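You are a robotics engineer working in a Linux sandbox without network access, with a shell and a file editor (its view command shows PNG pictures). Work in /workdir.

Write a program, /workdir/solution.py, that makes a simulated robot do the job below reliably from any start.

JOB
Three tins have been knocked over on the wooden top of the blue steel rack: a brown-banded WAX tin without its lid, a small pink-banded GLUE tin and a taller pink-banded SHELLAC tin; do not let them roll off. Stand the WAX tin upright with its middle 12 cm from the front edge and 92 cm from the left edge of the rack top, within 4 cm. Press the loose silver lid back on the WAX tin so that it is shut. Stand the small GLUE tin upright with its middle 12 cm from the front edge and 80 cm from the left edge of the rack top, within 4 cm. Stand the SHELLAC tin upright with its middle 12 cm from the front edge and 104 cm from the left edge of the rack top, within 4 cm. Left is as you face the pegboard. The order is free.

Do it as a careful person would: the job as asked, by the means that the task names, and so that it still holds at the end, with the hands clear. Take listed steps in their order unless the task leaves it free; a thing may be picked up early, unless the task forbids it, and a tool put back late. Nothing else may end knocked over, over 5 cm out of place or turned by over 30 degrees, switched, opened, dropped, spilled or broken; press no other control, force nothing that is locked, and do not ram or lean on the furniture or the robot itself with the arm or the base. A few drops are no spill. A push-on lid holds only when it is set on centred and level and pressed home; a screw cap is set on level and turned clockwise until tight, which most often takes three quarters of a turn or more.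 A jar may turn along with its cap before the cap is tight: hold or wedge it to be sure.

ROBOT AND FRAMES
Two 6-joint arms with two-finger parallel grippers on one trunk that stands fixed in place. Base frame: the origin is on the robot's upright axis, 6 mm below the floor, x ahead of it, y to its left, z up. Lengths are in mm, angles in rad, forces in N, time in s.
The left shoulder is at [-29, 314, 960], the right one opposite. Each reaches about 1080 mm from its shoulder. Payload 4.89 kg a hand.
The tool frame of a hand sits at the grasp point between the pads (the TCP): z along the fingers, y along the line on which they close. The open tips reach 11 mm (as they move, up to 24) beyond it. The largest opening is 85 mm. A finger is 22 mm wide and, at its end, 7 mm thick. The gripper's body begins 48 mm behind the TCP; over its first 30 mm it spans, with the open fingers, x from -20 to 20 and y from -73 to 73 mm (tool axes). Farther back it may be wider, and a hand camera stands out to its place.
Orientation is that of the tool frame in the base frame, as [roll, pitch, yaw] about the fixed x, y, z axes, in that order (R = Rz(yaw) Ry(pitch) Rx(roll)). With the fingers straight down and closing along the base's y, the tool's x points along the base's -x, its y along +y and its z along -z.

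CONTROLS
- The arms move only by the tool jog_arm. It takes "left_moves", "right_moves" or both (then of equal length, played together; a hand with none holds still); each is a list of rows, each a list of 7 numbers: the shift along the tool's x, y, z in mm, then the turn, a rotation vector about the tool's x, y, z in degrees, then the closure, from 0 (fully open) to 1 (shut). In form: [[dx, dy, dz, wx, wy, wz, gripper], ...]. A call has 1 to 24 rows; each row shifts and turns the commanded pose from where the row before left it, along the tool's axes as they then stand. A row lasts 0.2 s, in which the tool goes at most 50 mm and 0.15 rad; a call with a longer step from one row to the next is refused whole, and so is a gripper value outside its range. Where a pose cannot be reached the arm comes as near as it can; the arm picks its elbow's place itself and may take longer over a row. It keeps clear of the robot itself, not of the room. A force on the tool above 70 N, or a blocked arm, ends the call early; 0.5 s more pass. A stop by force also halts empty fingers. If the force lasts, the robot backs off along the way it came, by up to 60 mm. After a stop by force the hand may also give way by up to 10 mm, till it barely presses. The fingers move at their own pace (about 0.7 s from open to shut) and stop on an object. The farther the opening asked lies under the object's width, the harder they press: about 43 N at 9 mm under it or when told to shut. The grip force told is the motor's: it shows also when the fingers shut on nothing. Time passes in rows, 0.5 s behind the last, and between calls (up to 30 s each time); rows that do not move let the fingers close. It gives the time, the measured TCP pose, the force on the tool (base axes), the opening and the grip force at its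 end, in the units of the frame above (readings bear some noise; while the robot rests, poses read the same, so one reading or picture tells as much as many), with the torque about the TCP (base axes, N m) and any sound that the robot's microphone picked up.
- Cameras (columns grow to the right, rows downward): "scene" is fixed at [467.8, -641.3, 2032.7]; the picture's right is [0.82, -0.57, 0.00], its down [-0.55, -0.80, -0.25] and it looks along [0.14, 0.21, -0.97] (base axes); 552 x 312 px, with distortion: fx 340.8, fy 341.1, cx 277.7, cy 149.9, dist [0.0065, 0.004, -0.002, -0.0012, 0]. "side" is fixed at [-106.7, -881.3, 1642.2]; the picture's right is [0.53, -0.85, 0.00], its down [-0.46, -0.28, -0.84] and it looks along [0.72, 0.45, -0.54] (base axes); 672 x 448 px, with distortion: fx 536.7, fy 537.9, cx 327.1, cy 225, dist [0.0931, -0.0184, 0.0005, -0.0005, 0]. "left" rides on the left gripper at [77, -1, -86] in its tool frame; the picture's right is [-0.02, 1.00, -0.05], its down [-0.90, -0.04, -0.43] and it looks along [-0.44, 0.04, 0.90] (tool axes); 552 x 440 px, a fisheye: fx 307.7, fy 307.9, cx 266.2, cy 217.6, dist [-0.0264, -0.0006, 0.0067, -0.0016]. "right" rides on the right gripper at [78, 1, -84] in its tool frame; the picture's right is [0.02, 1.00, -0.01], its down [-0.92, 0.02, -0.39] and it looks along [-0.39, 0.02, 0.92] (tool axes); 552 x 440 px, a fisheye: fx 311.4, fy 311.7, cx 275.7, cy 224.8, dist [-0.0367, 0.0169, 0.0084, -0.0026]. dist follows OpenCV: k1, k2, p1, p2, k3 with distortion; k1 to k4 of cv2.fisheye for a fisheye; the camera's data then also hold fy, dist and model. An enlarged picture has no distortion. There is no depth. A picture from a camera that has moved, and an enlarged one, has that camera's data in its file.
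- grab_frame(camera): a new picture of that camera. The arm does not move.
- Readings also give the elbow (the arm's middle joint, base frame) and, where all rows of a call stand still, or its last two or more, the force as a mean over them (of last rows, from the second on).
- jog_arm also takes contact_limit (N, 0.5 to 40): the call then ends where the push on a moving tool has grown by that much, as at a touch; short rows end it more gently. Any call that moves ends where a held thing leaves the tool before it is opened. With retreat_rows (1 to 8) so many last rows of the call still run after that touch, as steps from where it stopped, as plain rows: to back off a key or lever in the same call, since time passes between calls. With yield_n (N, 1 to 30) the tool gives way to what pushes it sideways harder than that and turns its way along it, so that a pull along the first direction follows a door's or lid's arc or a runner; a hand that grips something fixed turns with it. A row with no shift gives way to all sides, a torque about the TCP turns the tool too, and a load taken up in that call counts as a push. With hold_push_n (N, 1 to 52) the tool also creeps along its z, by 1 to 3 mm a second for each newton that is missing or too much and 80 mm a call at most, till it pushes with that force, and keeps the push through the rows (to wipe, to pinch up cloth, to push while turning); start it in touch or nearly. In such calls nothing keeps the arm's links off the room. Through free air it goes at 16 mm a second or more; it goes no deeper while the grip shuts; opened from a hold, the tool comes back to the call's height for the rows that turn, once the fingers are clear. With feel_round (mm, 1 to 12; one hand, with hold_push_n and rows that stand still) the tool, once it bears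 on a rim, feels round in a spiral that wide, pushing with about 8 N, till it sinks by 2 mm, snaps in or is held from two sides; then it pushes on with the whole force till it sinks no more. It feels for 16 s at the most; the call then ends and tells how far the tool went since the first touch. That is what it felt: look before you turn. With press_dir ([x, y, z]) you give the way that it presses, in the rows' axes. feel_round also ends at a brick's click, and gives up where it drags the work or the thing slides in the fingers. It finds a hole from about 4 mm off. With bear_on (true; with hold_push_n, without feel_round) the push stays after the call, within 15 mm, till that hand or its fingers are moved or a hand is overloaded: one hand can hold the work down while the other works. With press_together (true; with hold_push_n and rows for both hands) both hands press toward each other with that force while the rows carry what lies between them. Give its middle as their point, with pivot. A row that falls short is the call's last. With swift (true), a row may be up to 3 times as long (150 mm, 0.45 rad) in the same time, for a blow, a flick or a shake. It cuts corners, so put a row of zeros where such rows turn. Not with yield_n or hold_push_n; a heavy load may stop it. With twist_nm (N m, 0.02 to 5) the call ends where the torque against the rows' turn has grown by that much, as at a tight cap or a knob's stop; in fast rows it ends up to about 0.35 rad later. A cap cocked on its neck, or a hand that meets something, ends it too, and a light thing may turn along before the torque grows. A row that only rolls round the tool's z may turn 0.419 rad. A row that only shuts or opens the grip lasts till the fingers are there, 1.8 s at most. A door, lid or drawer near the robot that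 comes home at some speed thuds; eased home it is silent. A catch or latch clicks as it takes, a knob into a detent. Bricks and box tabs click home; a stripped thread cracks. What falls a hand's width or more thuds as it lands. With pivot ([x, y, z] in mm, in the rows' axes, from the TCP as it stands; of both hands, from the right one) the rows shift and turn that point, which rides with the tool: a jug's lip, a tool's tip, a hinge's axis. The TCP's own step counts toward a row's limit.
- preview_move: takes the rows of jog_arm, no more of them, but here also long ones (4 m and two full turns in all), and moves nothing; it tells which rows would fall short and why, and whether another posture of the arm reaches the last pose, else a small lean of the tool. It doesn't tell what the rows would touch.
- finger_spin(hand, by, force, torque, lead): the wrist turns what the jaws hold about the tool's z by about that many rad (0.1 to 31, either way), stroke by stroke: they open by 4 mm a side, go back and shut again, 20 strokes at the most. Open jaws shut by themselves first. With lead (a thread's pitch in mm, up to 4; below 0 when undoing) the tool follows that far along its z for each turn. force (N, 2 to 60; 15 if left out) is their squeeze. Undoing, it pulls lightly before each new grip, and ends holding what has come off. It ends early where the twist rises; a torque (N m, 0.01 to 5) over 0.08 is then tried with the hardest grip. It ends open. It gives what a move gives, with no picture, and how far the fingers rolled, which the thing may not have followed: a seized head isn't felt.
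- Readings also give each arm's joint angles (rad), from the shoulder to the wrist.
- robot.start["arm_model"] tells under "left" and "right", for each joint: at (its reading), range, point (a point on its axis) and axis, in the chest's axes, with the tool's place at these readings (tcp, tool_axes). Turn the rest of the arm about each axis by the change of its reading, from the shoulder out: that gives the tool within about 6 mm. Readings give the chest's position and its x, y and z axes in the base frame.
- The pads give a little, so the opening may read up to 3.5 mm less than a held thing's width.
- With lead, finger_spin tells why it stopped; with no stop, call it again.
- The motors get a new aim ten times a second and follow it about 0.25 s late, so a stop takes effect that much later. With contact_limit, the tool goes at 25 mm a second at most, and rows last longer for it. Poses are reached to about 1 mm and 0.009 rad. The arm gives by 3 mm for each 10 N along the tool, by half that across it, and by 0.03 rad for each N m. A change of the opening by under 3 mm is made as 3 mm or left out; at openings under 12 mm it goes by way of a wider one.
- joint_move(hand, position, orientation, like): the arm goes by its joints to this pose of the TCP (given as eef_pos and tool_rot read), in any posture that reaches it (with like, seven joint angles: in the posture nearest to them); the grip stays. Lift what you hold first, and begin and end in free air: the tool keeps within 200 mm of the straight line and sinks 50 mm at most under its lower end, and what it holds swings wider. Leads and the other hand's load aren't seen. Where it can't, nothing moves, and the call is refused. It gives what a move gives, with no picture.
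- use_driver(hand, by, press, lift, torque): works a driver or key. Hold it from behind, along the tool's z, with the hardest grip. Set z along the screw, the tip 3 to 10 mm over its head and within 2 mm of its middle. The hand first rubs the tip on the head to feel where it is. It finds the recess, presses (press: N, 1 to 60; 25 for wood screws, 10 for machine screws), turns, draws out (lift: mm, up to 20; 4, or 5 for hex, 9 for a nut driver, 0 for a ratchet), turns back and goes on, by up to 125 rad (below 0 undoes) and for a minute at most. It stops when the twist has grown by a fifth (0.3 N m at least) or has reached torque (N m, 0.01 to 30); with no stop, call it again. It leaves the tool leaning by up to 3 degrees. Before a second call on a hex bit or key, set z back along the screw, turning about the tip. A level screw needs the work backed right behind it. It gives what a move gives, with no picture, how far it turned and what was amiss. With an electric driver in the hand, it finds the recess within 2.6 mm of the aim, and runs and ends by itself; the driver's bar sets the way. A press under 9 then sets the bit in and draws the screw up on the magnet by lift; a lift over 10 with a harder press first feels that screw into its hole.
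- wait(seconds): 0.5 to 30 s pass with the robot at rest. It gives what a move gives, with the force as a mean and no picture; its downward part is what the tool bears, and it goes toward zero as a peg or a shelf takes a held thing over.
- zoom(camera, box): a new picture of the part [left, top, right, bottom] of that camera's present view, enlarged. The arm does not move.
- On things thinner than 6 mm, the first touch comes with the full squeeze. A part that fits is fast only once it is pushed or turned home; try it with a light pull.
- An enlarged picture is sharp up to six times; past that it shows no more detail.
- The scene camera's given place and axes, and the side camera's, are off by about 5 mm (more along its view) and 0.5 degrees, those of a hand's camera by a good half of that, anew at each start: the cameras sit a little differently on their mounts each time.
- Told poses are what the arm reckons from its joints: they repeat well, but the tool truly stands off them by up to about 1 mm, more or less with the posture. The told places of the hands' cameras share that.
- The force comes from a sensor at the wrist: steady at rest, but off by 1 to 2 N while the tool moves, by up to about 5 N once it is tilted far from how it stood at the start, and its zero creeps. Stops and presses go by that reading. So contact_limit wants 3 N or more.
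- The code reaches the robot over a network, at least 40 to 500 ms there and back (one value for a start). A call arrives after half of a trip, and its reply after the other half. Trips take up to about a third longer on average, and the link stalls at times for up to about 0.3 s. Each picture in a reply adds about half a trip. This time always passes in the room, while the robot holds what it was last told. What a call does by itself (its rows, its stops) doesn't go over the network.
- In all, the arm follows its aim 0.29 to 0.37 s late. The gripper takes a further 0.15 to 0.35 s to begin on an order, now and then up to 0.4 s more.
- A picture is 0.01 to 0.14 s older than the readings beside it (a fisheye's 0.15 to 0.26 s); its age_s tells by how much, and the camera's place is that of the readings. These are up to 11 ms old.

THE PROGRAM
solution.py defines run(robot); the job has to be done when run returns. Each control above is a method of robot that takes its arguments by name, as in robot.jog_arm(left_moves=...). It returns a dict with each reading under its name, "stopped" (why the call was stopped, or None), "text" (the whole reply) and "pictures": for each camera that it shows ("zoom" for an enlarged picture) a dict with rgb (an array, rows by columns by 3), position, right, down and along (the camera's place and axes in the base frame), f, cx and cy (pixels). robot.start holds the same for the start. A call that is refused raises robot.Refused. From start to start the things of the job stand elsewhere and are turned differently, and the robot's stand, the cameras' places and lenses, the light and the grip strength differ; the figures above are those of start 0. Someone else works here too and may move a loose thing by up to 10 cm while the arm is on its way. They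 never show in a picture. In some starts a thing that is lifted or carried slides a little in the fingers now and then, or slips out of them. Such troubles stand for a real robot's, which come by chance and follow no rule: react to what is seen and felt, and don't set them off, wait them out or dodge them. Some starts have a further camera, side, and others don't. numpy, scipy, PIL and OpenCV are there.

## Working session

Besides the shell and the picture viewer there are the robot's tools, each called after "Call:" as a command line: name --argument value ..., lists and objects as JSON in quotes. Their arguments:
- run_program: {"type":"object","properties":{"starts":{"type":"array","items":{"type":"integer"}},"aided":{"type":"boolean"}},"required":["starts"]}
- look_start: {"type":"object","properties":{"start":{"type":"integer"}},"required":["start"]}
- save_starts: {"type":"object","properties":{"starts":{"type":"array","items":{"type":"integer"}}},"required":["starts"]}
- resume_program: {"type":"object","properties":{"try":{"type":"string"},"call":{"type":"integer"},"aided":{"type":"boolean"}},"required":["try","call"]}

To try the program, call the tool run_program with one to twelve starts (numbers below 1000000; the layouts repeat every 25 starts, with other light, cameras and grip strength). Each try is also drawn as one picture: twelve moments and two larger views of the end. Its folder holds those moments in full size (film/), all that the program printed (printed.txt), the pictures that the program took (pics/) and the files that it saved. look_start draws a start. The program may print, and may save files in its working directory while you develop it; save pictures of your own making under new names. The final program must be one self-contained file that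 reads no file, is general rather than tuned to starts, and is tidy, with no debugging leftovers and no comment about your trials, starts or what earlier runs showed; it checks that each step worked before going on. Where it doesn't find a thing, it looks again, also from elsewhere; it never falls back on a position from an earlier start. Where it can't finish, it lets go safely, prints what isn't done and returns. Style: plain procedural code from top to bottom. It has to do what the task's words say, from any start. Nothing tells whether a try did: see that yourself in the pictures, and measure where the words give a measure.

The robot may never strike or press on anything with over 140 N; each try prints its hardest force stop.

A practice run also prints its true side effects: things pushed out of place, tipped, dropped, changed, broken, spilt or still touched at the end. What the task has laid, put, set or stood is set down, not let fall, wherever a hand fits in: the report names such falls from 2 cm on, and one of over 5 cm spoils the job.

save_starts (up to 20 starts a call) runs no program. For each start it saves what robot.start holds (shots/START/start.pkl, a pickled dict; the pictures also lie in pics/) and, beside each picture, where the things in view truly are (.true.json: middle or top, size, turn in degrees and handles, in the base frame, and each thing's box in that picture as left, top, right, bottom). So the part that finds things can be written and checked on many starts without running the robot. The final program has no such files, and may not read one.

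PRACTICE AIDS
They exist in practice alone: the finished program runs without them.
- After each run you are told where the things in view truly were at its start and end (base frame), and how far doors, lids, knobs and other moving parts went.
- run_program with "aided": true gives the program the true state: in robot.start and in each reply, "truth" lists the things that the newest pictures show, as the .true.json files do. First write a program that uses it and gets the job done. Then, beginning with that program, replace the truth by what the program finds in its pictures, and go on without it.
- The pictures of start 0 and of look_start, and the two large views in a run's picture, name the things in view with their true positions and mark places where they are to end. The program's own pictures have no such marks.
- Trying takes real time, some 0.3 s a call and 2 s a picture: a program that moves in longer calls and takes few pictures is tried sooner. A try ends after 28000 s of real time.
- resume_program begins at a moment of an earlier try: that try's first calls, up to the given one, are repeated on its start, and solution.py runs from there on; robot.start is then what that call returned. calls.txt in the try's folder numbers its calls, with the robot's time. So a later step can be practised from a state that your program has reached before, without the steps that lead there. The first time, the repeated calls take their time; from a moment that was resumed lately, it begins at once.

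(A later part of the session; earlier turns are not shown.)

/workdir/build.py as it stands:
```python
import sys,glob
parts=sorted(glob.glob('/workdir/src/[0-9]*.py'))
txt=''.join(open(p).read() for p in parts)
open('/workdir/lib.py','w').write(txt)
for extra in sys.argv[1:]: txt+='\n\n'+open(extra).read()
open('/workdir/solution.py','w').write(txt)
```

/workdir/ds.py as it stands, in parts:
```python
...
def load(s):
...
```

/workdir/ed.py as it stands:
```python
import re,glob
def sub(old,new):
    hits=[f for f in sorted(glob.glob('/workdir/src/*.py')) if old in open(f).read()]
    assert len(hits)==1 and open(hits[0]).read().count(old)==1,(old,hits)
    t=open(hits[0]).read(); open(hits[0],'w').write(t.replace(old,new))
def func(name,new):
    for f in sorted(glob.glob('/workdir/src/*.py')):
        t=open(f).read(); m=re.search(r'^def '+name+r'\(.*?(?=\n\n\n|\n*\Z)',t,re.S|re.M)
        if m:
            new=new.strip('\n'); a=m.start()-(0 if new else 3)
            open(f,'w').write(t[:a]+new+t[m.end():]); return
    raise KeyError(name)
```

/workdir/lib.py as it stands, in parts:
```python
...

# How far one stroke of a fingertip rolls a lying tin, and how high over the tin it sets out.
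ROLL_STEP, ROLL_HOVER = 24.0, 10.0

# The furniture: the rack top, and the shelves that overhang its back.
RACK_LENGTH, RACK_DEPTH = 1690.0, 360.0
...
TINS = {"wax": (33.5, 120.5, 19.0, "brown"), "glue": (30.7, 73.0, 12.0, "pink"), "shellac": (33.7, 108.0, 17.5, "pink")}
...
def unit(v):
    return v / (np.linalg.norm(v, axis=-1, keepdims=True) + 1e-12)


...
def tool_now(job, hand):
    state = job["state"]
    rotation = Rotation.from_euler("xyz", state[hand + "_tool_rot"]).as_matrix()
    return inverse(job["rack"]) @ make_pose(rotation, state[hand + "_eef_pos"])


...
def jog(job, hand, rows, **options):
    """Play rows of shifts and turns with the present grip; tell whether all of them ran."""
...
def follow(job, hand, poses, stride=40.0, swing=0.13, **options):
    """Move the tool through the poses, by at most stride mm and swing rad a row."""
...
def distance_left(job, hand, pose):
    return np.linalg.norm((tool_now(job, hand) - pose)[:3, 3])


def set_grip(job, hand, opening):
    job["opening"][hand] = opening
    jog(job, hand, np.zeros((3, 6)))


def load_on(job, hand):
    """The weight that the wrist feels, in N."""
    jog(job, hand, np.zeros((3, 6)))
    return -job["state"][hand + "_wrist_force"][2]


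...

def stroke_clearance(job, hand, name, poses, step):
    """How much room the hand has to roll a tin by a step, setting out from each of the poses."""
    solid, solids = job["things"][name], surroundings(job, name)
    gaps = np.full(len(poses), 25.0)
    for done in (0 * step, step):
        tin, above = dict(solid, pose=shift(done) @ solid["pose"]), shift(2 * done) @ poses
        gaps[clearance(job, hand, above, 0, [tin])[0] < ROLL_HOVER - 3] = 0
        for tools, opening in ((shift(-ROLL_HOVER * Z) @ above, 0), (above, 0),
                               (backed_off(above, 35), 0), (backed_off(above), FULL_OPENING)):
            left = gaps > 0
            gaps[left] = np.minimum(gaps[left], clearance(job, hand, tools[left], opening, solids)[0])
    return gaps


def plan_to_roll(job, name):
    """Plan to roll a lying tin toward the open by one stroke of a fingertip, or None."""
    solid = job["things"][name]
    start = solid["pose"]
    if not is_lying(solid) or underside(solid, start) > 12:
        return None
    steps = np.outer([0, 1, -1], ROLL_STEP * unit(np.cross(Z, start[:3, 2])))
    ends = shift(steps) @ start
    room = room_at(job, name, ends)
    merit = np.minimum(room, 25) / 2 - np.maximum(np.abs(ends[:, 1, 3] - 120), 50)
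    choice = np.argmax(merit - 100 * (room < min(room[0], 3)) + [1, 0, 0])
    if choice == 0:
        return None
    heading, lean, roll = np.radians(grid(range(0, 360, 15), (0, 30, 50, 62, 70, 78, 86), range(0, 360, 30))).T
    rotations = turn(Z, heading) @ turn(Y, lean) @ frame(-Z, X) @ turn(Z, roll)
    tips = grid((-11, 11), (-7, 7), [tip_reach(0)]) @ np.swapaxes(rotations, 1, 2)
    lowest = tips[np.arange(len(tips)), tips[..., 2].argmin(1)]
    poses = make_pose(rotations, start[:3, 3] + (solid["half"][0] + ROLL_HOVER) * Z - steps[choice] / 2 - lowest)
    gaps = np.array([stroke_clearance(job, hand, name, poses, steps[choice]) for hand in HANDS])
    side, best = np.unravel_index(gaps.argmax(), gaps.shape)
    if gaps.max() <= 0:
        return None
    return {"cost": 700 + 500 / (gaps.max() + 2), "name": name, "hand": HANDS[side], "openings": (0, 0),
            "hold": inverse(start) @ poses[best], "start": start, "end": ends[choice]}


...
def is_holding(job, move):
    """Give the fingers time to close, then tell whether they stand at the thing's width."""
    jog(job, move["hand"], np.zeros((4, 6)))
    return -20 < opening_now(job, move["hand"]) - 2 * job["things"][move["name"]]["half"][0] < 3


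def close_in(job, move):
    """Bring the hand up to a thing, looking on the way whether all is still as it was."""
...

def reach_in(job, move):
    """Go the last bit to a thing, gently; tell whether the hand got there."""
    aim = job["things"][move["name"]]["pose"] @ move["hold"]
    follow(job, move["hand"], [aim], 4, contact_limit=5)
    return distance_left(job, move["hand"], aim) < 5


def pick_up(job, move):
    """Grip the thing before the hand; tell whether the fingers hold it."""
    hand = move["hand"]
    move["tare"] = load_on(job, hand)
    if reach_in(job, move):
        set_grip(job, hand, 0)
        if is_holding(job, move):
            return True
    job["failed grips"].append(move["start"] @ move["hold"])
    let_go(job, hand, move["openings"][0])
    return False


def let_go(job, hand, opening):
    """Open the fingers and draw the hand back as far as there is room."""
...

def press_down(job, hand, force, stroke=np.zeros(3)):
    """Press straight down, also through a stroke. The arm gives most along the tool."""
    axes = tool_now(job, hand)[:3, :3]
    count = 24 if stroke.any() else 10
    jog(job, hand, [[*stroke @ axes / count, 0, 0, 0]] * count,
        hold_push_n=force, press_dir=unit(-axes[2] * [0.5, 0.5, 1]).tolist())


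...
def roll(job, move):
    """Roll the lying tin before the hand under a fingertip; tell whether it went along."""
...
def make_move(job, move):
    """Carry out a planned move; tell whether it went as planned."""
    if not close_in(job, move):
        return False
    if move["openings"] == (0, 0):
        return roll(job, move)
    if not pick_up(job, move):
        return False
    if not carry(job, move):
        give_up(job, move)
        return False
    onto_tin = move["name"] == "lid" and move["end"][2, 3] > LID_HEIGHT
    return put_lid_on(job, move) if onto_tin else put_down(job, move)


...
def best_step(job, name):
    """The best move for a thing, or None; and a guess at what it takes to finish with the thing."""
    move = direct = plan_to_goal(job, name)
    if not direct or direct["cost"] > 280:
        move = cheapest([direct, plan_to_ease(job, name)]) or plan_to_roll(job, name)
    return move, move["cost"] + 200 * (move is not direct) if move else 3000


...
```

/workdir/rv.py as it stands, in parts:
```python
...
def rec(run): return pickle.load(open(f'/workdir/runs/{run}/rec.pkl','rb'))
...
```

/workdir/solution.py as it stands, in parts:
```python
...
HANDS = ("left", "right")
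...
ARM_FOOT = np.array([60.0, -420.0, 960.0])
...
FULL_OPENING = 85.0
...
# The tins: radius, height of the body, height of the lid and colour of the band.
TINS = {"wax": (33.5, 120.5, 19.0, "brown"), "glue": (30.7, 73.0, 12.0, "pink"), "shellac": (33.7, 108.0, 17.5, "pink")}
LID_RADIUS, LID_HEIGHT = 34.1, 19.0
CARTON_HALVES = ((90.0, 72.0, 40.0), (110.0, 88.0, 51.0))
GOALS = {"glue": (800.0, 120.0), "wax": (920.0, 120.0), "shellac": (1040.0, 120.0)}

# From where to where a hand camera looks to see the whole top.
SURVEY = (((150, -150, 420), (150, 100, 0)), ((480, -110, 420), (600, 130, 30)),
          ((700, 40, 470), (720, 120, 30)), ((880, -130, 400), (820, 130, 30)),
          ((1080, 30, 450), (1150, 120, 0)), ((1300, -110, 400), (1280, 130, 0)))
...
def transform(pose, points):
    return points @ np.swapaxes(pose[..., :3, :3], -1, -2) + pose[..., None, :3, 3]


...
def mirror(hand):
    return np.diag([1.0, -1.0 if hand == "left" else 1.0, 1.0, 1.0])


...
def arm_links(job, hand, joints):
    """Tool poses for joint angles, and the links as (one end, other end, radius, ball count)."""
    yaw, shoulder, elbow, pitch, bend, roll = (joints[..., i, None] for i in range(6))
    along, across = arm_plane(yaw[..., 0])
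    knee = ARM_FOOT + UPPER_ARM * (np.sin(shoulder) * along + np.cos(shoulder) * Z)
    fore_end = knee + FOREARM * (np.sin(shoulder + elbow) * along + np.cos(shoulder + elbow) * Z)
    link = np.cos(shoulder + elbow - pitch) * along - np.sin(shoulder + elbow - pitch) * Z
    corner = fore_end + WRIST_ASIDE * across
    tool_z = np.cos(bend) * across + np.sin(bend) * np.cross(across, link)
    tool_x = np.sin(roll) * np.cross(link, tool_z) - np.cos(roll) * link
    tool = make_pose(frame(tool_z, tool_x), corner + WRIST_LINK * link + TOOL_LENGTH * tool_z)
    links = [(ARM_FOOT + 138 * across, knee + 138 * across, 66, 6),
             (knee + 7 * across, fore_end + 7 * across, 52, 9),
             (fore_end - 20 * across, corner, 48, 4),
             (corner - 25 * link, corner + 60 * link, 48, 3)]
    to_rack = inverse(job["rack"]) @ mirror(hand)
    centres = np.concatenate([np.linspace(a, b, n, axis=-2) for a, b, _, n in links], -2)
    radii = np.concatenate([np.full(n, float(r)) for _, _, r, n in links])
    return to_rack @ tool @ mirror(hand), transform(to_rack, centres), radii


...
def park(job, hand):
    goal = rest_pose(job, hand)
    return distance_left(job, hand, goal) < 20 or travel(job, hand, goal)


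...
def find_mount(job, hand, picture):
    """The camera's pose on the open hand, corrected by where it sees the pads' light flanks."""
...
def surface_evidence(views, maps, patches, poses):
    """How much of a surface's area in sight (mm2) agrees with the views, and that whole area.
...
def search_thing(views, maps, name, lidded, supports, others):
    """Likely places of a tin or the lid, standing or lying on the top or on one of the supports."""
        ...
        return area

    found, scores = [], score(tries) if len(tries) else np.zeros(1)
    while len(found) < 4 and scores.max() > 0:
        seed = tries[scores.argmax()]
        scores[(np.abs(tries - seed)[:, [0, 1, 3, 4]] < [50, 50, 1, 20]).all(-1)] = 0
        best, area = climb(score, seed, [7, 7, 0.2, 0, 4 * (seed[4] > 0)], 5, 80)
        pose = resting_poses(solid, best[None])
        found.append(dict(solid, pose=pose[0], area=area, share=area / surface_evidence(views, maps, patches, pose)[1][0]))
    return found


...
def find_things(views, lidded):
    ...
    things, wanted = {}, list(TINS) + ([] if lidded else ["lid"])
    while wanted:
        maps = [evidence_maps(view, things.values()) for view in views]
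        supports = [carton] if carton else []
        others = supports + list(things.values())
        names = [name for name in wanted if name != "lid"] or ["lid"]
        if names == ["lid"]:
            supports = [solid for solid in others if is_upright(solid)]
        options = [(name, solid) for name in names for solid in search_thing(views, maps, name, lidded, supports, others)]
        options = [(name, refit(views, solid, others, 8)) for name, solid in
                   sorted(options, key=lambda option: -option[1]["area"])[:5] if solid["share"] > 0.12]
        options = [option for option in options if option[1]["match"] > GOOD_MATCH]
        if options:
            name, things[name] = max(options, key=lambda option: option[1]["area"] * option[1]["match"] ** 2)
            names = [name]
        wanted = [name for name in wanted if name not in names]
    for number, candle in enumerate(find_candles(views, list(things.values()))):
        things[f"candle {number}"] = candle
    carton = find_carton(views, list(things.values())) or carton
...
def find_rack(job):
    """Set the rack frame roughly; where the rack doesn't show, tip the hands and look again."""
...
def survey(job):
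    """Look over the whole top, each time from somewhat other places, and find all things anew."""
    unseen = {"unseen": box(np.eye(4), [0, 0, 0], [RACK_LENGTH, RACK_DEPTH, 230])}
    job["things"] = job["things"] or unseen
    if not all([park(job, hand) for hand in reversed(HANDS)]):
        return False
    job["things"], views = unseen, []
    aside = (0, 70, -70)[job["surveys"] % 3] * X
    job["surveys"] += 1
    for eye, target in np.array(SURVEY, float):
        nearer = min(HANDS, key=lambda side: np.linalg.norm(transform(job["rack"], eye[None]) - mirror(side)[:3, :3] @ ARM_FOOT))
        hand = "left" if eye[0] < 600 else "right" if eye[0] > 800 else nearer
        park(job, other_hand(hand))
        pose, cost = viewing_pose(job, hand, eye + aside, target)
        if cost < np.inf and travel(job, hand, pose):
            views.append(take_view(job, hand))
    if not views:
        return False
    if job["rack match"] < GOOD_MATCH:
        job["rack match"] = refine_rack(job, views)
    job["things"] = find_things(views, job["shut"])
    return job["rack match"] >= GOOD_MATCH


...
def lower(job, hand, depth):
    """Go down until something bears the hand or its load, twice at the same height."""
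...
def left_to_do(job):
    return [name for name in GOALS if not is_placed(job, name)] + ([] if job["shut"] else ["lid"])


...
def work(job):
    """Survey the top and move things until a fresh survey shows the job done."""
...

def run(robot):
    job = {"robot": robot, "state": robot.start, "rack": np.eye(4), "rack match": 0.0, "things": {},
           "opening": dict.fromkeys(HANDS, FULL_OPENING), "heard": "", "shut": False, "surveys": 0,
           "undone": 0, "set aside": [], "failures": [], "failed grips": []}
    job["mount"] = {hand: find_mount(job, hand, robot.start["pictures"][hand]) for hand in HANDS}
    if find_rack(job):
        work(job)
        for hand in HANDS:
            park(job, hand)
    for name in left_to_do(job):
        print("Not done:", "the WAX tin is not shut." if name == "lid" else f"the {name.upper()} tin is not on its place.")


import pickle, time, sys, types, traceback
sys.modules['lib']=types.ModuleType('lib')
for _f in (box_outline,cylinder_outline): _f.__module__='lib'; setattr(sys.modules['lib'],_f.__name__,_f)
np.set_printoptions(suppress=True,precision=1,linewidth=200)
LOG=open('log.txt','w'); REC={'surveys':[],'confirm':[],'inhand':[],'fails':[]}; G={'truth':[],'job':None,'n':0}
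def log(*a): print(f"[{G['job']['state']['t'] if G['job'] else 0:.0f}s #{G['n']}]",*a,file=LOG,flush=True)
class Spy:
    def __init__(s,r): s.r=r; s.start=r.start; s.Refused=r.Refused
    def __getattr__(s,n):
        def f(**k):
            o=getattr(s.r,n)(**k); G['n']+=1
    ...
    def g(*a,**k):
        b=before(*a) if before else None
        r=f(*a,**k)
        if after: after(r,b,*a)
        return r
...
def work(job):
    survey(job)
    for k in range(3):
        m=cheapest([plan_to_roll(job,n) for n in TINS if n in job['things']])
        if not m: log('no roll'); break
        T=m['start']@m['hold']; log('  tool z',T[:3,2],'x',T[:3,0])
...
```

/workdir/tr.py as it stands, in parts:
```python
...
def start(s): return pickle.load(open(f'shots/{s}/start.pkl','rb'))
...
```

```bash
cd /workdir && for d in runs/025_*; do echo == $d; grep -v "confirm.*True.*moved \[ *-\?[0-4]\.[0-9]* *-\?[0-4]\." $d/log.txt | sed 's/  */ /g' | cut -c1-140; done
```

```text
== runs/025_start11
[23s #15] SURVEY shel[1282 44 35]L-1540.89 glue[659 78 136]0.77 wax[659 163 154]0.81 lid[855 46 13]0.86 c c c cart[564 109 43]0.81 rack 0.92
[23s #15] tool z [ 0.8 -0. -0.6] x [-0.6 0.5 -0.7]
[23s #15] MOVE shellac right cost 719 lean 47 z9 0 [1282 44 35]L-154 -> [1272 65 35]L-154
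[48s #19] shut 0.0 28.3 [0.5, 1.2, 0.0]
[60s #28] lowered 11.1 of 20.0 0.0
[60s #29] press 6 [0.3, 1.8, 5.8] [1029.3, -246.6, 901.6] 0.0
[67s #31] HEARD jog_arm thud
[68s #31] shut 0.0 28.4 [0.3, 1.5, -0.2]
[73s #34] confirm shellac False 0.09 moved [0. 0. 0.] err [323.7 369.3 813.3] tilt 90.0/90
[73s #34] => False
[101s #48] SURVEY glue[659 79 135]0.81 wax[659 164 152]0.82 lid[856 47 12]0.91 c c c cart[564 108 44]0.77 rack 0.92
[101s #48] no roll
== runs/025_start12
[25s #15] SURVEY shel[1104 175 32]L-1760.85 glue[629 100 130]0.85 wax[616 190 151]0.77 lid[851 47 8]0.91 c c c cart[540 125 44]0.81 rack 0.9
[25s #15] tool z [ 0.9 0.2 -0.5] x [ 0.3 -1. 0. ]
[25s #15] MOVE shellac right cost 719 lean 30 z16 0 [1104 175 32]L-176 -> [1106 151 32]L-176
[49s #19] shut 0.0 29.5 [1.5, -2.3, -1.0]
[61s #28] lowered 8.4 of 20.0 0.0
[61s #29] press 6 [1.2, -2.3, 0.3] [594.0, -812.6, 882.9] 0.0
[70s #31] shut 0.0 29.8 [1.8, -2.2, -1.2]
[75s #34] confirm shellac True 0.94 moved [1. 7.8 0.2] err [ 1.6 0.6 -1.6] tilt 90.0/90
[75s #34] => True
[75s #34] no roll
== runs/025_start18
[29s #15] SURVEY glue[642 22 29]L-850.90 wax[656 164 145]0.92 shel[1190 162 61]0.84 lid[853 48 7]0.90 c c c cart[590 142 41]0.95 rack 0.90
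[29s #15] tool z [-0. 0. -1.] x [ 1. -0. 0.]
[29s #15] MOVE glue left cost 719 lean 90 z8 0 [642 22 29]L-85 -> [666 24 29]L-85
[60s #20] shut 0.0 22.5 [-0.4, -0.1, 0.1]
[76s #29] lowered 9.8 of 20.0 0.0
[76s #30] press 6 [1.0, -0.4, 4.3] [624.6, 148.6, 894.1] 0.0
[85s #32] shut 0.0 23.7 [0.6, -0.2, -1.2]
[90s #35] confirm glue True 0.91 moved [ 7.7 0.9 -0.1] err [ 1.4 -1.5 -1.9] tilt 90.0/91
[90s #35] => True
[90s #35] tool z [ 0. 0. -1.] x [ 1. -0. 0.]
[90s #35] MOVE glue left cost 719 lean 90 z8 0 [676 27 29]L-85 -> [699 29 29]L-85
[98s #39] shut 0.0 16.8 [0.0, -0.1, -1.0]
[114s #48] lowered 10.0 of 20.0 0.0
[114s #49] press 6 [1.4, -0.9, 4.7] [647.7, 128.8, 894.0] 0.0
[124s #51] shut 0.0 16.4 [-0.7, -0.1, -0.7]
[129s #54] confirm glue True 0.95 moved [ 7.1 0.5 -0.1] err [ 1.7 -1.9 -2.2] tilt 90.0/91
[129s #54] => True
[129s #54] tool z [ 0. 0. -1.] x [ 1. -0. -0.]
[129s #54] MOVE glue left cost 719 lean 90 z8 0 [706 30 29]L-85 -> [730 32 29]L-85
[136s #58] shut 0.0 25.8 [0.2, -0.9, 0.3]
[153s #67] lowered 10.2 of 20.0 0.0
[153s #68] press 6 [-0.5, -3.4, 5.5] [670.1, 108.1, 894.4] 0.0
[162s #70] shut 0.0 26.3 [-0.3, -0.4, -0.4]
[168s #73] confirm glue True 0.95 moved [ 7.4 -0. -0.5] err [ 1.9 -1.9 -2.4] tilt 90.0/91
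[168s #73] => True
== runs/025_start2
[22s #15] SURVEY wax[746 195 30]L180.80 shel[1143 110 62]0.72 glue[653 77 44]0.72 lid[850 51 8]0.76 c c c cart[530 132 40]0.83 rack 0.76
[22s #15] tool z [ 0.2 0.7 -0.6] x [-1. 0.3 -0. ]
[22s #15] MOVE wax left cost 719 lean 114 z2 0 [746 195 30]L18 -> [753 172 30]L18
[53s #21] shut 0.0 20.9 [0.6, -0.2, -0.9]
[56s #25] FAILED is_unchanged
[60s #27] FAILED close_in
[60s #27] => False
[83s #41] SURVEY wax[748 192 30]L180.84 shel[1143 111 61]0.74 glue[655 78 45]0.78 lid[851 49 9]0.81 c c c cart[531 134 39]0.84 rack 0.76
[83s #41] tool z [ 0.2 0.7 -0.6] x [-1. 0.3 -0. ]
[83s #41] MOVE wax left cost 719 lean 115 z2 0 [748 192 30]L18 -> [755 169 30]L18
[114s #47] shut 0.0 29.0 [0.5, -0.4, -1.1]
[126s #56] lowered 11.3 of 20.0 0.0
[126s #57] press 6 [-2.5, 1.1, 6.8] [751.1, 262.4, 891.9] 0.0
[135s #59] shut 0.0 28.8 [0.6, -0.1, -1.3]
[140s #62] confirm wax False 0.13 moved [0. 0. 0.] err [ 14.3 -59.2 -2.2] tilt 90.0/90
[140s #62] => False
[168s #76] SURVEY wax[738 230 31]L200.76 shel[1143 110 63]0.69 glue[652 78 44]0.77 lid[849 51 8]0.73 c c c cart[529 135 38]0.80 rack 0.76
[168s #76] tool z [ 0. 0.9 -0.5] x [0.9 0.2 0.4]
[168s #76] MOVE wax right cost 719 lean 108 z0 0 [738 230 31]L20 -> [747 208 31]L20
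[196s #80] shut 0.0 28.1 [-0.6, 1.2, -1.5]
[208s #89] lowered 13.4 of 20.0 0.0
[208s #90] press 6 [-3.6, 2.8, 6.4] [771.7, 293.7, 893.6] 0.0
[216s #92] shut 0.0 28.5 [-0.7, 1.0, -2.2]
[221s #95] confirm wax False 0.46 moved [0. 0. 0.] err [ 7.6 -25.1 -1. ] tilt 90.0/90
[221s #95] => False
[245s #110] SURVEY wax[742 233 32]L190.80 shel[1143 110 63]0.76 glue[653 78 45]0.79 lid[850 50 10]0.82 c c c cart[530 134 39]0.81 rack 0.76
```

```bash
cd /workdir && export OMP_NUM_THREADS=1 OPENBLAS_NUM_THREADS=1 && rm -rf /tmp/src_025 && cp -r src /tmp/src_025 && python - <<'E'
from ed import *
for f in ('stroke_clearance','plan_to_roll','roll'): func(f,'')
sub('''
# How far one stroke of a fingertip rolls a lying tin, and how high over the tin it sets out.
ROLL_STEP, ROLL_HOVER = 24.0, 10.0
''','')
sub(''' or plan_to_roll(job, name)''','')
sub('''    if not close_in(job, move):
        return False
    if move["openings"] == (0, 0):
        return roll(job, move)
    if not pick_up(job, move):
''','''    if not close_in(job, move) or not pick_up(job, move):
''')
func('press_down','''
def press_down(job, hand, force):
    """Press straight down. The arm gives most along the tool."""
    down = -tool_now(job, hand)[2, :3]
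    jog(job, hand, np.zeros((10, 6)), hold_push_n=force, press_dir=unit(down * [0.5, 0.5, 1]).tolist())
''')
func('reach_in','')
func('pick_up','''
def pick_up(job, move):
    """Go the last bit gently and grip the thing; tell whether the fingers hold it."""
    hand, aim = move["hand"], job["things"][move["name"]]["pose"] @ move["hold"]
    move["tare"] = load_on(job, hand)
    follow(job, hand, [aim], 4, contact_limit=5)
    if distance_left(job, hand, aim) < 5:
        set_grip(job, hand, 0)
        if is_holding(job, move):
            return True
    job["failed grips"].append(move["start"] @ move["hold"])
    let_go(job, hand, move["openings"][0])
    return False
''')
E
python build.py; cat > q.py <<'E'
from rv import *
for r in sorted(glob.glob('runs/0[12]*/rec.pkl')):
    try: R=pickle.load(open(r,'rb'))
    except Exception as e: continue
    V=[(0,R['start'].get('truth',[]))]+sorted([(v['n'],v['truth']) for v in [v for s in R['surveys'] for v in s['views']]+[c['view'] for c in R['confirm']+R['inhand']] if 'n' in v],key=lambda a:a[0])
    held={}
    for c in R['inhand']: held.setdefault(c['move']['name'],[]).append(c['view'].get('n',0))
    last={}; out=[]
    for n,T in V:
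        names=[t['name'] for t in T]
        for t in T:
            k=t['name']
            if 'centre' not in t or 'chalk' in k or k.endswith('lid') and 'wax' not in k: continue
            c=np.array(t['centre'],float); key='lid' if k=='wax tin lid' else k.split()[0]
            if key in(*TINS,'lid'):
                if k in last and np.linalg.norm(c-last[k][1])>8 and not any(last[k][0]<=h<=n for h in held.get(key,[])): out.append(f"{k} #{last[k][0]}-{n} {np.int32(c-last[k][1])}")
                last[k]=(n,c)
            else:
                L=last.setdefault(k,[])
                d=min([np.linalg.norm(c-x) for x in L],default=0)
                if 8<d<120 and n>15 and ('candle' not in k or len(L)>=3): out.append(f"{k} #{n} {d:.0f}")
                if d>8 or not L: L.append(c)
    if out: print(r.split('/')[1],'; '.join(out)[:200])
E
python q.py
```

```text
011_start14 shellac tin #33-37 [ 1 -8  4]; shellac tin #37-40 [ 5 12 -4]
012_start100 wax tin #21-33 [ -2 -21   0]; glue tin #21-33 [ 30 -70 -87]
012_start118 wax tin #22-34 [ 51 -84 -84]
012_start119 wax tin #37-48 [ 85 -95   0]
016_start102 wax tin #49-58 [ 7 11  1]; wax tin #105-114 [ -7 -15   0]; wax tin #170-179 [ -7 -12  -1]
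019_start102 wax tin #60-68 [-3 60  0]
020_start209 wax tin #26-31 [ 122 -124 -112]; wicks box #31 17
021_start212 glue tin #47-52 [11 18  0]; shellac tin #84-94 [-9  7  0]
021_start224 glue tin #26-36 [  83 -128  -90]; glue tin #58-63 [-267 -136 -800]; glue tin #63-69 [ 58 -29 -15]
025_start11 shellac tin #25-34 [-481   33 -816]
025_start12 shellac tin #25-34 [-16  -1   0]
025_start18 glue tin #26-35 [ 23 -21   0]; glue tin #45-54 [ 23 -20   0]; glue tin #64-73 [ 23 -21   0]
025_start2 wax tin #53-62 [21 31  1]
```

```bash
cd /workdir && export OMP_NUM_THREADS=1 OPENBLAS_NUM_THREADS=1 && python - <<'E'
from ed import *
func('run','''
def run(robot):
    job = {"robot": robot, "state": robot.start, "rack": np.eye(4), "rack match": 0.0, "things": {},
           "opening": dict.fromkeys(HANDS, FULL_OPENING), "heard": "", "shut": False, "surveys": 0,
           "undone": 0, "set aside": [], "failures": [], "failed grips": []}
    job["mount"] = {hand: find_mount(job, hand, robot.start["pictures"][hand]) for hand in HANDS}
    try:
        if find_rack(job):
            work(job)
            for hand in HANDS:
                park(job, hand)
    except robot.Refused as refusal:
        print("The robot refused a call:", refusal)
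        for hand in HANDS:
            if job["opening"][hand] == 0:
                lower(job, hand, tool_now(job, hand)[2, 3])
                let_go(job, hand, FULL_OPENING)
    for name in left_to_do(job):
        if name == "lid":
            print("Not done: the WAX tin is not shut.")
        else:
            print(f"Not done: the {name.upper()} tin does not stand on its place.")
''')
sub('''TINS = {"wax": (33.5, 120.5, 19.0, "brown"), "glue": (30.7, 73.0, 12.0, "pink"), "shellac": (33.7, 108.0, 17.5, "pink")}''',
'''TINS = {"wax": (33.5, 120.5, 19.0, "brown"),
        "glue": (30.7, 73.0, 12.0, "pink"),
        "shellac": (33.7, 108.0, 17.5, "pink")}''')
sub('''CARTON_HALVES = ((90.0, 72.0, 40.0), (110.0, 88.0, 51.0))
GOALS = {"glue": (800.0, 120.0), "wax": (920.0, 120.0), "shellac": (1040.0, 120.0)}
''','''GOALS = {"glue": (800.0, 120.0), "wax": (920.0, 120.0), "shellac": (1040.0, 120.0)}

# The least and the greatest half sizes of a carton on the top.
CARTON_HALVES = ((90.0, 72.0, 40.0), (110.0, 88.0, 51.0))
''')
sub('''"""Tool poses for joint angles, and the links as (one end, other end, radius, ball count)."""''','''"""Tool poses for joint angles, and the centres and radii of balls that cover the arm's links."""''')
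sub('''        found.append(dict(solid, pose=pose[0], area=area, share=area / surface_evidence(views, maps, patches, pose)[1][0]))
''','''        whole = surface_evidence(views, maps, patches, pose)[1][0]
        found.append(dict(solid, pose=pose[0], area=area, share=area / whole))
''')
sub('''        options = [(name, solid) for name in names for solid in search_thing(views, maps, name, lidded, supports, others)]
''','''        options = [(name, solid) for name in names
                   for solid in search_thing(views, maps, name, lidded, supports, others)]
''')
sub('''        nearer = min(HANDS, key=lambda side: np.linalg.norm(transform(job["rack"], eye[None]) - mirror(side)[:3, :3] @ ARM_FOOT))
''','''        nearer = "left" if transform(job["rack"], eye[None])[0, 1] > 0 else "right"
''')
E
python build.py; awk 'length>118{print FILENAME":"FNR": "length}' src/*.py; python - <<'E'
import ast,re
t=open('/workdir/solution.py').read(); tree=ast.parse(t)
names=[n.name for n in tree.body if isinstance(n,ast.FunctionDef)]+[x.id for n in tree.body if isinstance(n,ast.Assign) for x in ast.walk(n.targets[0]) if isinstance(x,ast.Name)]
used={x.id for x in ast.walk(tree) if isinstance(x,ast.Name) and isinstance(x.ctx,ast.Load)}
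print('unused globals',[n for n in names if n not in used])
import builtins
for f in tree.body:
    if isinstance(f,ast.FunctionDef):
        st={x.id for x in ast.walk(f) if isinstance(x,ast.Name) and isinstance(x.ctx,ast.Store)}|{a.arg for a in ast.walk(f) if isinstance(a,ast.arg)}|{g.name for g in ast.walk(f) if isinstance(g,ast.FunctionDef) and g is not f}|{h.name for h in ast.walk(f) if isinstance(h,ast.ExceptHandler)}
        ld={x.id for x in ast.walk(f) if isinstance(x,ast.Name) and isinstance(x.ctx,ast.Load)}
        u=st-ld-{'_'}; m=ld-st-set(names)-set(dir(builtins))-{'np','cv2','itertools','ndimage','least_squares','Rotation'}
        if u or m: print(f.name,'unused',u,'missing',m)
print(len(t.splitlines()))
E
```

```text
src/70_find.py:36: 120
src/70_find.py:150: 119
src/80_plan.py:209: 120
unused globals ['straight', 'run']
rack_outline unused {'solid'} missing set()
1689
```

```bash
cd /workdir && export OMP_NUM_THREADS=1 OPENBLAS_NUM_THREADS=1 && python - <<'E'
from ed import *
func('straight','')
E
python build.py && python t_plan.py 2 13 && grep -n "#" solution.py | grep -v -- "-----" | cut -c1-140; md5sum solution.py
```

```text
 2 wL c397 a90 z8 g4>(950,75,L-60) | wR c98 a60 z8 g19 | gR c92 a45 z9 g19 | sR c102 a60 z3 g11 | lL c172 a15 z15 g12 | 50s
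13 wR c111 a45 z32 g18 | sR c119 a60 z3 g15 | gR c121 a45 z9 g17 | lR c157 a0 z12 g10 | 34s
18:# The arms: foot of the right one in the base frame (the left is its mirror image) and links.
24:# Within these joint angles a hand stays clear of its own arm.
28:# Where the hand waits before a grip, how high things are carried, how low the pads go beside the lid.
31:# The furniture: the rack top, and the shelves that overhang its back.
36:# The tins: radius, height of the body, height of the lid and colour of the band.
43:# The least and the greatest half sizes of a carton on the top.
46:# From where to where a hand camera looks to see the whole top.
51:# The share of a thing's outline that has to lie on edges in the pictures; the same for a held thing.
54:# Mean and spread of lightness, red over green and green over blue, as logs relative to the wood.
05b9471a1d2635caf57885e4a377ad25  solution.py
```

Call:
run_program --starts '[413,414,415,416,417,418,419,420,421,422,423,424]'

```text
start 413: the program ran to its end; ended at 440 s after 174 calls; force stops 0; side effects: none; picture: runs/026_start413/film.png
truly, at the start (base frame, mm): wax tin middle [696.0, -377.0, 845.0], turned -2.0 degrees; steel rack top top [712.0, -496.0, 812.0], turned -92.0 degrees; glue tin middle [610.0, -326.0, 841.0], turned -1.0 degrees; shellac tin middle [645.0, -902.0, 845.0], turned -20.0 degrees
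truly, at the end (base frame, mm): wax tin middle [651.0, -568.0, 872.0], turned -63.0 degrees; steel rack top top [712.0, -496.0, 812.0], turned -92.0 degrees; glue tin middle [655.0, -448.0, 848.0], turned -18.0 degrees; shellac tin middle [644.0, -689.0, 865.0], turned -67.0 degrees

start 414: the program ran to its end; ended at 506 s after 216 calls; force stops 0; side effects: none; picture: runs/026_start414/film.png
truly, at the start (base frame, mm): wax tin middle [677.0, -295.0, 854.0], turned 0.0 degrees; steel rack top top [720.0, -409.0, 820.0], turned -90.0 degrees; glue tin middle [604.0, -279.0, 851.0], turned -9.0 degrees; shellac tin middle [649.0, -856.0, 874.0], turned -90.0 degrees
truly, at the end (base frame, mm): wax tin middle [659.0, -481.0, 881.0], turned 165.0 degrees; steel rack top top [720.0, -409.0, 820.0], turned -90.0 degrees; glue tin middle [658.0, -361.0, 857.0], turned -15.0 degrees; shellac tin middle [658.0, -602.0, 874.0], turned -5.0 degrees

start 415: the program ran to its end; ended at 464 s after 202 calls; force stops 0; side effects: none; picture: runs/026_start415/film.png
truly, at the start (base frame, mm): wax tin middle [717.0, 219.0, 847.0], turned 23.0 degrees; steel rack top top [837.0, 157.0, 814.0], turned -49.0 degrees; glue tin middle [625.0, 228.0, 850.0], turned -49.0 degrees; shellac tin middle [1097.0, -248.0, 868.0], turned -49.0 degrees; chalk paint tin lid middle [654.0, 535.0, 1140.0], turned 14.0 degrees; chalk paint tin lid middle [734.0, 442.0, 1140.0], turned -23.0 degrees
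truly, at the end (base frame, mm): wax tin middle [842.0, 60.0, 874.0], turned 69.0 degrees; steel rack top top [837.0, 157.0, 814.0], turned -49.0 degrees; glue tin middle [761.0, 149.0, 850.0], turned -125.0 degrees; shellac tin middle [922.0, -30.0, 868.0], turned 7.0 degrees; chalk paint tin lid middle [654.0, 535.0, 1140.0], turned 14.0 degrees; chalk paint tin middle [654.0, 535.0, 1077.0], turned 14.0 degrees; chalk paint tin lid middle [734.0, 442.0, 1140.0], turned -23.0 degrees
truly, parts that move: white pail bail turns from 0 (shut) to 236 (open) degrees: -0 at the start, -0 to -0 on the way, -0 at the end

start 416: the program ran to its end; ended at 348 s after 175 calls; force stops 0; side effects: none; picture: runs/026_start416/film.png
truly, at the start (base frame, mm): wax tin middle [690.0, -281.0, 885.0], turned -92.0 degrees; steel rack top top [698.0, -471.0, 824.0], turned -92.0 degrees; glue tin middle [606.0, -277.0, 861.0], turned -92.0 degrees; shellac tin middle [605.0, -988.0, 878.0], turned -92.0 degrees; chalk paint tin lid middle [806.0, -500.0, 1151.0], turned -44.0 degrees; webbing roll middle [809.0, -564.0, 1312.0], turned 125.0 degrees; chalk paint tin lid middle [810.0, -404.0, 1151.0], turned -100.0 degrees; oil tin middle [824.0, -381.0, 1332.0], turned -160.0 degrees; oil tin lid middle [824.0, -381.0, 1385.0], turned -160.0 degrees; chalk paint tin middle [806.0, -500.0, 1088.0], turned -44.0 degrees; chalk paint tin middle [810.0, -404.0, 1088.0], turned -100.0 degrees; glue tin lid middle [606.0, -277.0, 904.0], turned -92.0 degrees
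truly, at the end (base frame, mm): wax tin middle [633.0, -547.0, 885.0], turned -125.0 degrees; steel rack top top [698.0, -471.0, 824.0], turned -92.0 degrees; glue tin middle [639.0, -425.0, 861.0], turned 156.0 degrees; shellac tin middle [628.0, -665.0, 878.0], turned -25.0 degrees
truly, parts that move: white pail bail turns from 0 (shut) to 236 (open) degrees: -0 at the start, -0 to -0 on the way, -0 at the end

start 417: the program ran to its end; ended at 341 s after 168 calls; force stops 0; side effects: none; picture: runs/026_start417/film.png
truly, at the start (base frame, mm): wax tin middle [699.0, 290.0, 980.0], turned -49.0 degrees; steel rack top top [841.0, 137.0, 823.0], turned -49.0 degrees; glue tin middle [639.0, 228.0, 956.0], turned -80.0 degrees; shellac tin middle [1036.0, -193.0, 876.0], turned -49.0 degrees; glue tin lid middle [639.0, 228.0, 999.0], turned -80.0 degrees
truly, at the end (base frame, mm): wax tin middle [846.0, 42.0, 883.0], turned -71.0 degrees; steel rack top top [841.0, 137.0, 823.0], turned -49.0 degrees; glue tin middle [765.0, 131.0, 859.0], turned -88.0 degrees; shellac tin middle [924.0, -47.0, 876.0], turned -24.0 degrees; chalk paint tin lid middle [667.0, 526.0, 1149.0], turned -69.0 degrees; chalk paint tin lid middle [735.0, 430.0, 1149.0], turned -11.0 degrees; chalk paint tin middle [667.0, 526.0, 1086.0], turned -69.0 degrees; chalk paint tin middle [735.0, 430.0, 1086.0], turned -11.0 degrees

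start 418: the program ran to its end; ended at 329 s after 165 calls; force stops 0; side effects: none; picture: runs/026_start418/film.png
truly, at the start (base frame, mm): wax tin middle [707.0, 274.0, 957.0], turned -47.0 degrees; steel rack top top [847.0, 146.0, 813.0], turned -47.0 degrees; glue tin middle [599.0, 193.0, 843.0], turned -43.0 degrees; shellac tin middle [1067.0, -117.0, 867.0], turned -47.0 degrees
truly, at the end (base frame, mm): wax tin middle [854.0, 51.0, 873.0], turned -68.0 degrees; steel rack top top [847.0, 146.0, 813.0], turned -47.0 degrees; glue tin middle [771.0, 138.0, 849.0], turned 129.0 degrees; shellac tin middle [937.0, -39.0, 867.0], turned -21.0 degrees; chalk paint tin lid middle [658.0, 526.0, 1139.0], turned 4.0 degrees; chalk paint tin lid middle [721.0, 444.0, 1139.0], turned -65.0 degrees; chalk paint tin middle [658.0, 526.0, 1076.0], turned 4.0 degrees; narrow paint brush middle [540.0, 715.0, 1303.0], turned -47.0 degrees; chalk paint tin middle [721.0, 444.0, 1076.0], turned -65.0 degrees

start 419: the program ran to its end; ended at 335 s after 166 calls; force stops 0; side effects: none; picture: runs/026_start419/film.png
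truly, at the start (base frame, mm): wax tin middle [726.0, -397.0, 854.0], turned 175.0 degrees; steel rack top top [703.0, -516.0, 820.0], turned -94.0 degrees; glue tin middle [557.0, -341.0, 851.0], turned -7.0 degrees; shellac tin middle [595.0, -1004.0, 874.0], turned -94.0 degrees
truly, at the end (base frame, mm): wax tin middle [639.0, -591.0, 881.0], turned -116.0 degrees; steel rack top top [703.0, -516.0, 820.0], turned -94.0 degrees; glue tin middle [647.0, -470.0, 857.0], turned 64.0 degrees; shellac tin middle [628.0, -710.0, 874.0], turned -12.0 degrees
truly, parts that move: white pail bail turns from 0 (shut) to 236 (open) degrees: -0 at the start, -0 to -0 on the way, -0 at the end

start 420: the program ran to its end; ended at 339 s after 168 calls; force stops 0; side effects: none; picture: runs/026_start420/film.png
truly, at the start (base frame, mm): wax tin middle [614.0, 398.0, 966.0], turned -39.0 degrees; steel rack top top [790.0, 294.0, 816.0], turned -39.0 degrees; glue tin middle [557.0, 338.0, 943.0], turned -128.0 degrees; shellac tin middle [1034.0, 51.0, 869.0], turned -39.0 degrees; chalk paint tin lid middle [550.0, 632.0, 1142.0], turned 18.0 degrees; chalk paint tin lid middle [645.0, 564.0, 1142.0], turned -36.0 degrees; glue tin lid middle [557.0, 338.0, 985.0], turned -128.0 degrees; chalk paint tin middle [550.0, 632.0, 1079.0], turned 18.0 degrees; chalk paint tin middle [645.0, 564.0, 1079.0], turned -36.0 degrees; chalk paint tin lid middle [724.0, 508.0, 1142.0], turned -60.0 degrees; oil tin middle [779.0, 450.0, 1323.0], turned -60.0 degrees; oil tin lid middle [779.0, 450.0, 1376.0], turned -60.0 degrees; chalk paint tin middle [724.0, 508.0, 1079.0], turned -60.0 degrees; narrow paint brush middle [406.0, 814.0,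 1306.0], turned -39.0 degrees; chalk paint tin lid middle [807.0, 437.0, 1142.0], turned -14.0 degrees
truly, at the end (base frame, mm): wax tin middle [795.0, 213.0, 876.0], turned -63.0 degrees; steel rack top top [790.0, 294.0, 816.0], turned -39.0 degrees; glue tin middle [702.0, 289.0, 852.0], turned -124.0 degrees; shellac tin middle [888.0, 137.0, 869.0], turned -19.0 degrees; chalk paint tin lid middle [550.0, 632.0, 1142.0], turned 18.0 degrees; chalk paint tin lid middle [645.0, 564.0, 1142.0], turned -36.0 degrees; chalk paint tin middle [550.0, 632.0, 1079.0], turned 18.0 degrees; chalk paint tin middle [645.0, 564.0, 1079.0], turned -36.0 degrees; chalk paint tin lid middle [724.0, 508.0, 1142.0], turned -60.0 degrees; oil tin middle [779.0, 450.0, 1323.0], turned -60.0 degrees
truly, parts that move: white pail bail turns from 0 (shut) to 236 (open) degrees: -0 at the start, -0 to -0 on the way, -0 at the end

start 421: the program ran to its end; ended at 440 s after 204 calls; force stops 0; side effects: none; picture: runs/026_start421/film.png
truly, at the start (base frame, mm): wax tin middle [701.0, 289.0, 850.0], turned 38.0 degrees; steel rack top top [816.0, 244.0, 818.0], turned -45.0 degrees; glue tin middle [609.0, 306.0, 854.0], turned -46.0 degrees; shellac tin middle [1051.0, -93.0, 872.0], turned -45.0 degrees; chalk paint tin lid middle [605.0, 622.0, 1144.0], turned -3.0 degrees; chalk paint tin lid middle [697.0, 528.0, 1144.0], turned 19.0 degrees; chalk paint tin middle [605.0, 622.0, 1081.0], turned -3.0 degrees; chalk paint tin middle [697.0, 528.0, 1081.0], turned 19.0 degrees; chalk paint tin lid middle [776.0, 458.0, 1144.0], turned 31.0 degrees; narrow paint brush middle [490.0, 802.0, 1308.0], turned -45.0 degrees; oil tin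 middle [826.0, 402.0, 1325.0], turned -59.0 degrees; chalk paint tin middle [776.0, 458.0, 1081.0], turned 31.0 degrees; oil tin lid middle [826.0, 402.0, 1378.0], turned -59.0 degrees; wicks box middle [542.0, 434.0, 862.0], turned -58.0 degrees; glue tin lid middle [609.0, 306.0, 897.0], turned -46.0 degrees; chalk paint tin lid middle [855.0, 379.0, 1144.0], turned -12.0 degrees
truly, at the end (base frame, mm): wax tin middle [827.0, 149.0, 878.0], turned 118.0 degrees; steel rack top top [816.0, 244.0, 818.0], turned -45.0 degrees; glue tin middle [742.0, 234.0, 854.0], turned -125.0 degrees; shellac tin middle [909.0, 63.0, 872.0], turned -4.0 degrees; chalk paint tin lid middle [605.0, 622.0, 1144.0], turned -3.0 degrees; chalk paint tin lid middle [697.0, 528.0, 1144.0], turned 19.0 degrees; chalk paint tin middle [605.0, 622.0, 1081.0], turned -3.0 degrees
truly, parts that move: white pail bail turns from 0 (shut) to 236 (open) degrees: -0 at the start, -0 to -0 on the way, -0 at the end

start 422: the program ran to its end; ended at 390 s after 174 calls; force stops 0; side effects: none; picture: runs/026_start422/film.png
truly, at the start (base frame, mm): wax tin middle [722.0, -271.0, 971.0], turned -90.0 degrees; steel rack top top [715.0, -498.0, 814.0], turned -92.0 degrees; glue tin middle [644.0, -283.0, 948.0], turned 3.0 degrees; shellac tin middle [627.0, -1005.0, 868.0], turned -92.0 degrees; glue tin lid middle [644.0, -283.0, 990.0], turned 3.0 degrees
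truly, at the end (base frame, mm): wax tin middle [653.0, -571.0, 874.0], turned -126.0 degrees; steel rack top top [715.0, -498.0, 814.0], turned -92.0 degrees; glue tin middle [656.0, -451.0, 851.0], turned -18.0 degrees; shellac tin middle [648.0, -690.0, 868.0], turned -59.0 degrees

start 423: the program ran to its end; ended at 342 s after 169 calls; force stops 0; side effects: none; picture: runs/026_start423/film.png
truly, at the start (base frame, mm): wax tin middle [695.0, 284.0, 965.0], turned -39.0 degrees; steel rack top top [859.0, 105.0, 812.0], turned -49.0 degrees; glue tin middle [654.0, 221.0, 942.0], turned -149.0 degrees; shellac tin middle [1103.0, -278.0, 866.0], turned -49.0 degrees; chalk paint tin lid middle [682.0, 495.0, 1139.0], turned 24.0 degrees; chalk paint tin lid middle [742.0, 406.0, 1139.0], turned 24.0 degrees; glue tin lid middle [654.0, 221.0, 984.0], turned -149.0 degrees; chalk paint tin middle [682.0, 495.0, 1076.0], turned 24.0 degrees; chalk paint tin middle [742.0, 406.0, 1076.0], turned 24.0 degrees; narrow paint brush middle [567.0, 681.0, 1303.0], turned -49.0 degrees
truly, at the end (base frame, mm): wax tin middle [867.0, 9.0, 872.0], turned -65.0 degrees; steel rack top top [859.0, 105.0, 812.0], turned -49.0 degrees; glue tin middle [786.0, 98.0, 849.0], turned -160.0 degrees; shellac tin middle [945.0, -81.0, 866.0], turned -35.0 degrees; chalk paint tin lid middle [682.0, 495.0, 1139.0], turned 24.0 degrees; narrow paint brush middle [567.0, 681.0, 1303.0], turned -49.0 degrees; chalk paint tin lid middle [742.0, 406.0, 1139.0], turned 24.0 degrees; chalk paint tin middle [682.0, 495.0, 1076.0], turned 24.0 degrees; medium paint brush middle [514.0, 740.0, 1301.0], turned -49.0 degrees

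start 424: the program ran to its end; ended at 331 s after 167 calls; force stops 0; side effects: none; picture: runs/026_start424/film.png
truly, at the start (base frame, mm): wax tin middle [703.0, -193.0, 965.0], turned -94.0 degrees; steel rack top top [740.0, -411.0, 821.0], turned -86.0 degrees; glue tin middle [618.0, -200.0, 941.0], turned 155.0 degrees; shellac tin middle [728.0, -755.0, 874.0], turned -86.0 degrees; glue tin lid middle [618.0, -200.0, 984.0], turned 155.0 degrees; chalk paint tin lid middle [822.0, 2.0, 1147.0], turned -33.0 degrees; wicks box middle [654.0, -104.0, 863.0], turned -94.0 degrees; chalk paint tin middle [822.0, 2.0, 1084.0], turned -33.0 degrees
truly, at the end (base frame, mm): wax tin middle [684.0, -486.0, 881.0], turned -124.0 degrees; steel rack top top [740.0, -411.0, 821.0], turned -86.0 degrees; glue tin middle [676.0, -368.0, 857.0], turned 131.0 degrees; shellac tin middle [692.0, -608.0, 874.0], turned -70.0 degrees
```

```bash
cd /workdir && md5sum solution.py && cat > meas.py <<'E'
import sys,numpy as np
for l in sys.stdin:
    s,*a=map(float,l.split()); w,(x,y,z,yaw),g,h=a[:3],a[3:7],a[7:10],a[10:13]; t=np.radians(yaw); o=''
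    for n,p,u,hh in (('wax',w,920,60.25),('glue',g,800,36.5),('shel',h,1040,54)):
        d=np.array(p)-[x,y,z]; U=845+d[0]*np.cos(t)+d[1]*np.sin(t); V=180-d[0]*np.sin(t)+d[1]*np.cos(t)
        o+=f' {n} {np.hypot(U-u,V-120):.0f}mm dz{d[2]-hh:+.1f}'
    print(int(s),o)
E
python meas.py <<'E'
413 651 -568 872 712 -496 812 -92 655 -448 848 644 -689 865
414 659 -481 881 720 -409 820 -90 658 -361 857 658 -602 874
415 842 60 874 837 157 814 -49 761 149 850 922 -30 868
416 633 -547 885 698 -471 824 -92 639 -425 861 628 -665 878
417 846 42 883 841 137 823 -49 765 131 859 924 -47 876
418 854 51 873 847 146 813 -47 771 138 849 937 -39 867
419 639 -591 881 703 -516 820 -94 647 -470 857 628 -710 874
420 795 213 876 790 294 816 -39 702 289 852 888 137 869
421 827 149 878 816 244 818 -45 742 234 854 909 63 872
422 653 -571 874 715 -498 814 -92 656 -451 851 648 -690 868
423 867 9 872 859 105 812 -49 786 98 849 945 -81 866
424 684 -486 881 740 -411 821 -86 676 -368 857 692 -608 874
E
cat runs/026_*/printed.txt; ls runs/026_start413/pics | tail -12; tail -12 runs/026_start413/calls.txt
```

```text
05b9471a1d2635caf57885e4a377ad25  solution.py
413  wax 2mm dz-0.2 glue 2mm dz-0.5 shel 1mm dz-1.0
414  wax 3mm dz+0.8 glue 4mm dz+0.5 shel 3mm dz+0.0
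415  wax 1mm dz-0.2 glue 3mm dz-0.5 shel 2mm dz+0.0
416  wax 4mm dz+0.8 glue 1mm dz+0.5 shel 3mm dz+0.0
417  wax 1mm dz-0.2 glue 1mm dz-0.5 shel 3mm dz-1.0
418  wax 1mm dz-0.2 glue 1mm dz-0.5 shel 2mm dz+0.0
419  wax 5mm dz+0.8 glue 3mm dz+0.5 shel 4mm dz+0.0
420  wax 20mm dz-0.2 glue 20mm dz-0.5 shel 20mm dz-1.0
421  wax 1mm dz-0.2 glue 1mm dz-0.5 shel 3mm dz+0.0
422  wax 1mm dz-0.2 glue 1mm dz+0.5 shel 1mm dz+0.0
423  wax 4mm dz-0.2 glue 2mm dz+0.5 shel 3mm dz+0.0
424  wax 4mm dz-0.2 glue 3mm dz-0.5 shel 2mm dz-1.0
195_left.json
195_left.png
197_left.json
197_left.png
201_right.json
201_right.png
203_right.json
203_right.png
205_right.json
205_right.png
207_right.json
207_right.png
163 400.1 s jog_arm
164 400.6 s grab_frame
165 405.5 s jog_arm
166 408.6 s jog_arm
167 409.1 s grab_frame
168 412.0 s jog_arm
169 412.6 s grab_frame
170 415.7 s jog_arm
171 416.1 s grab_frame
172 419.2 s jog_arm
173 419.8 s grab_frame
174 439.7 s jog_arm
```

```bash
cd /workdir && cat > ends.py <<'E'
import sys,glob,cv2,numpy as np
ims=[]
for d in sorted(glob.glob(f'runs/{sys.argv[1]}_start*')):
    im=cv2.imread(sorted(glob.glob(d+'/pics/*.png'))[-3])[::-1,::-1][110:240,150:410]
    im=cv2.resize(im,None,fx=1.5,fy=1.5,interpolation=cv2.INTER_CUBIC); cv2.putText(im,d.split('start')[1],(4,18),0,.6,(0,0,255),2); ims.append(im)
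ims+=[0*ims[0]]*(-len(ims)%3)
cv2.imwrite('/tmp/ends.png',np.vstack([np.hstack(ims[i:i+3]) for i in range(0,len(ims),3)]))
E
python ends.py 026
```

```text
(no output)
```

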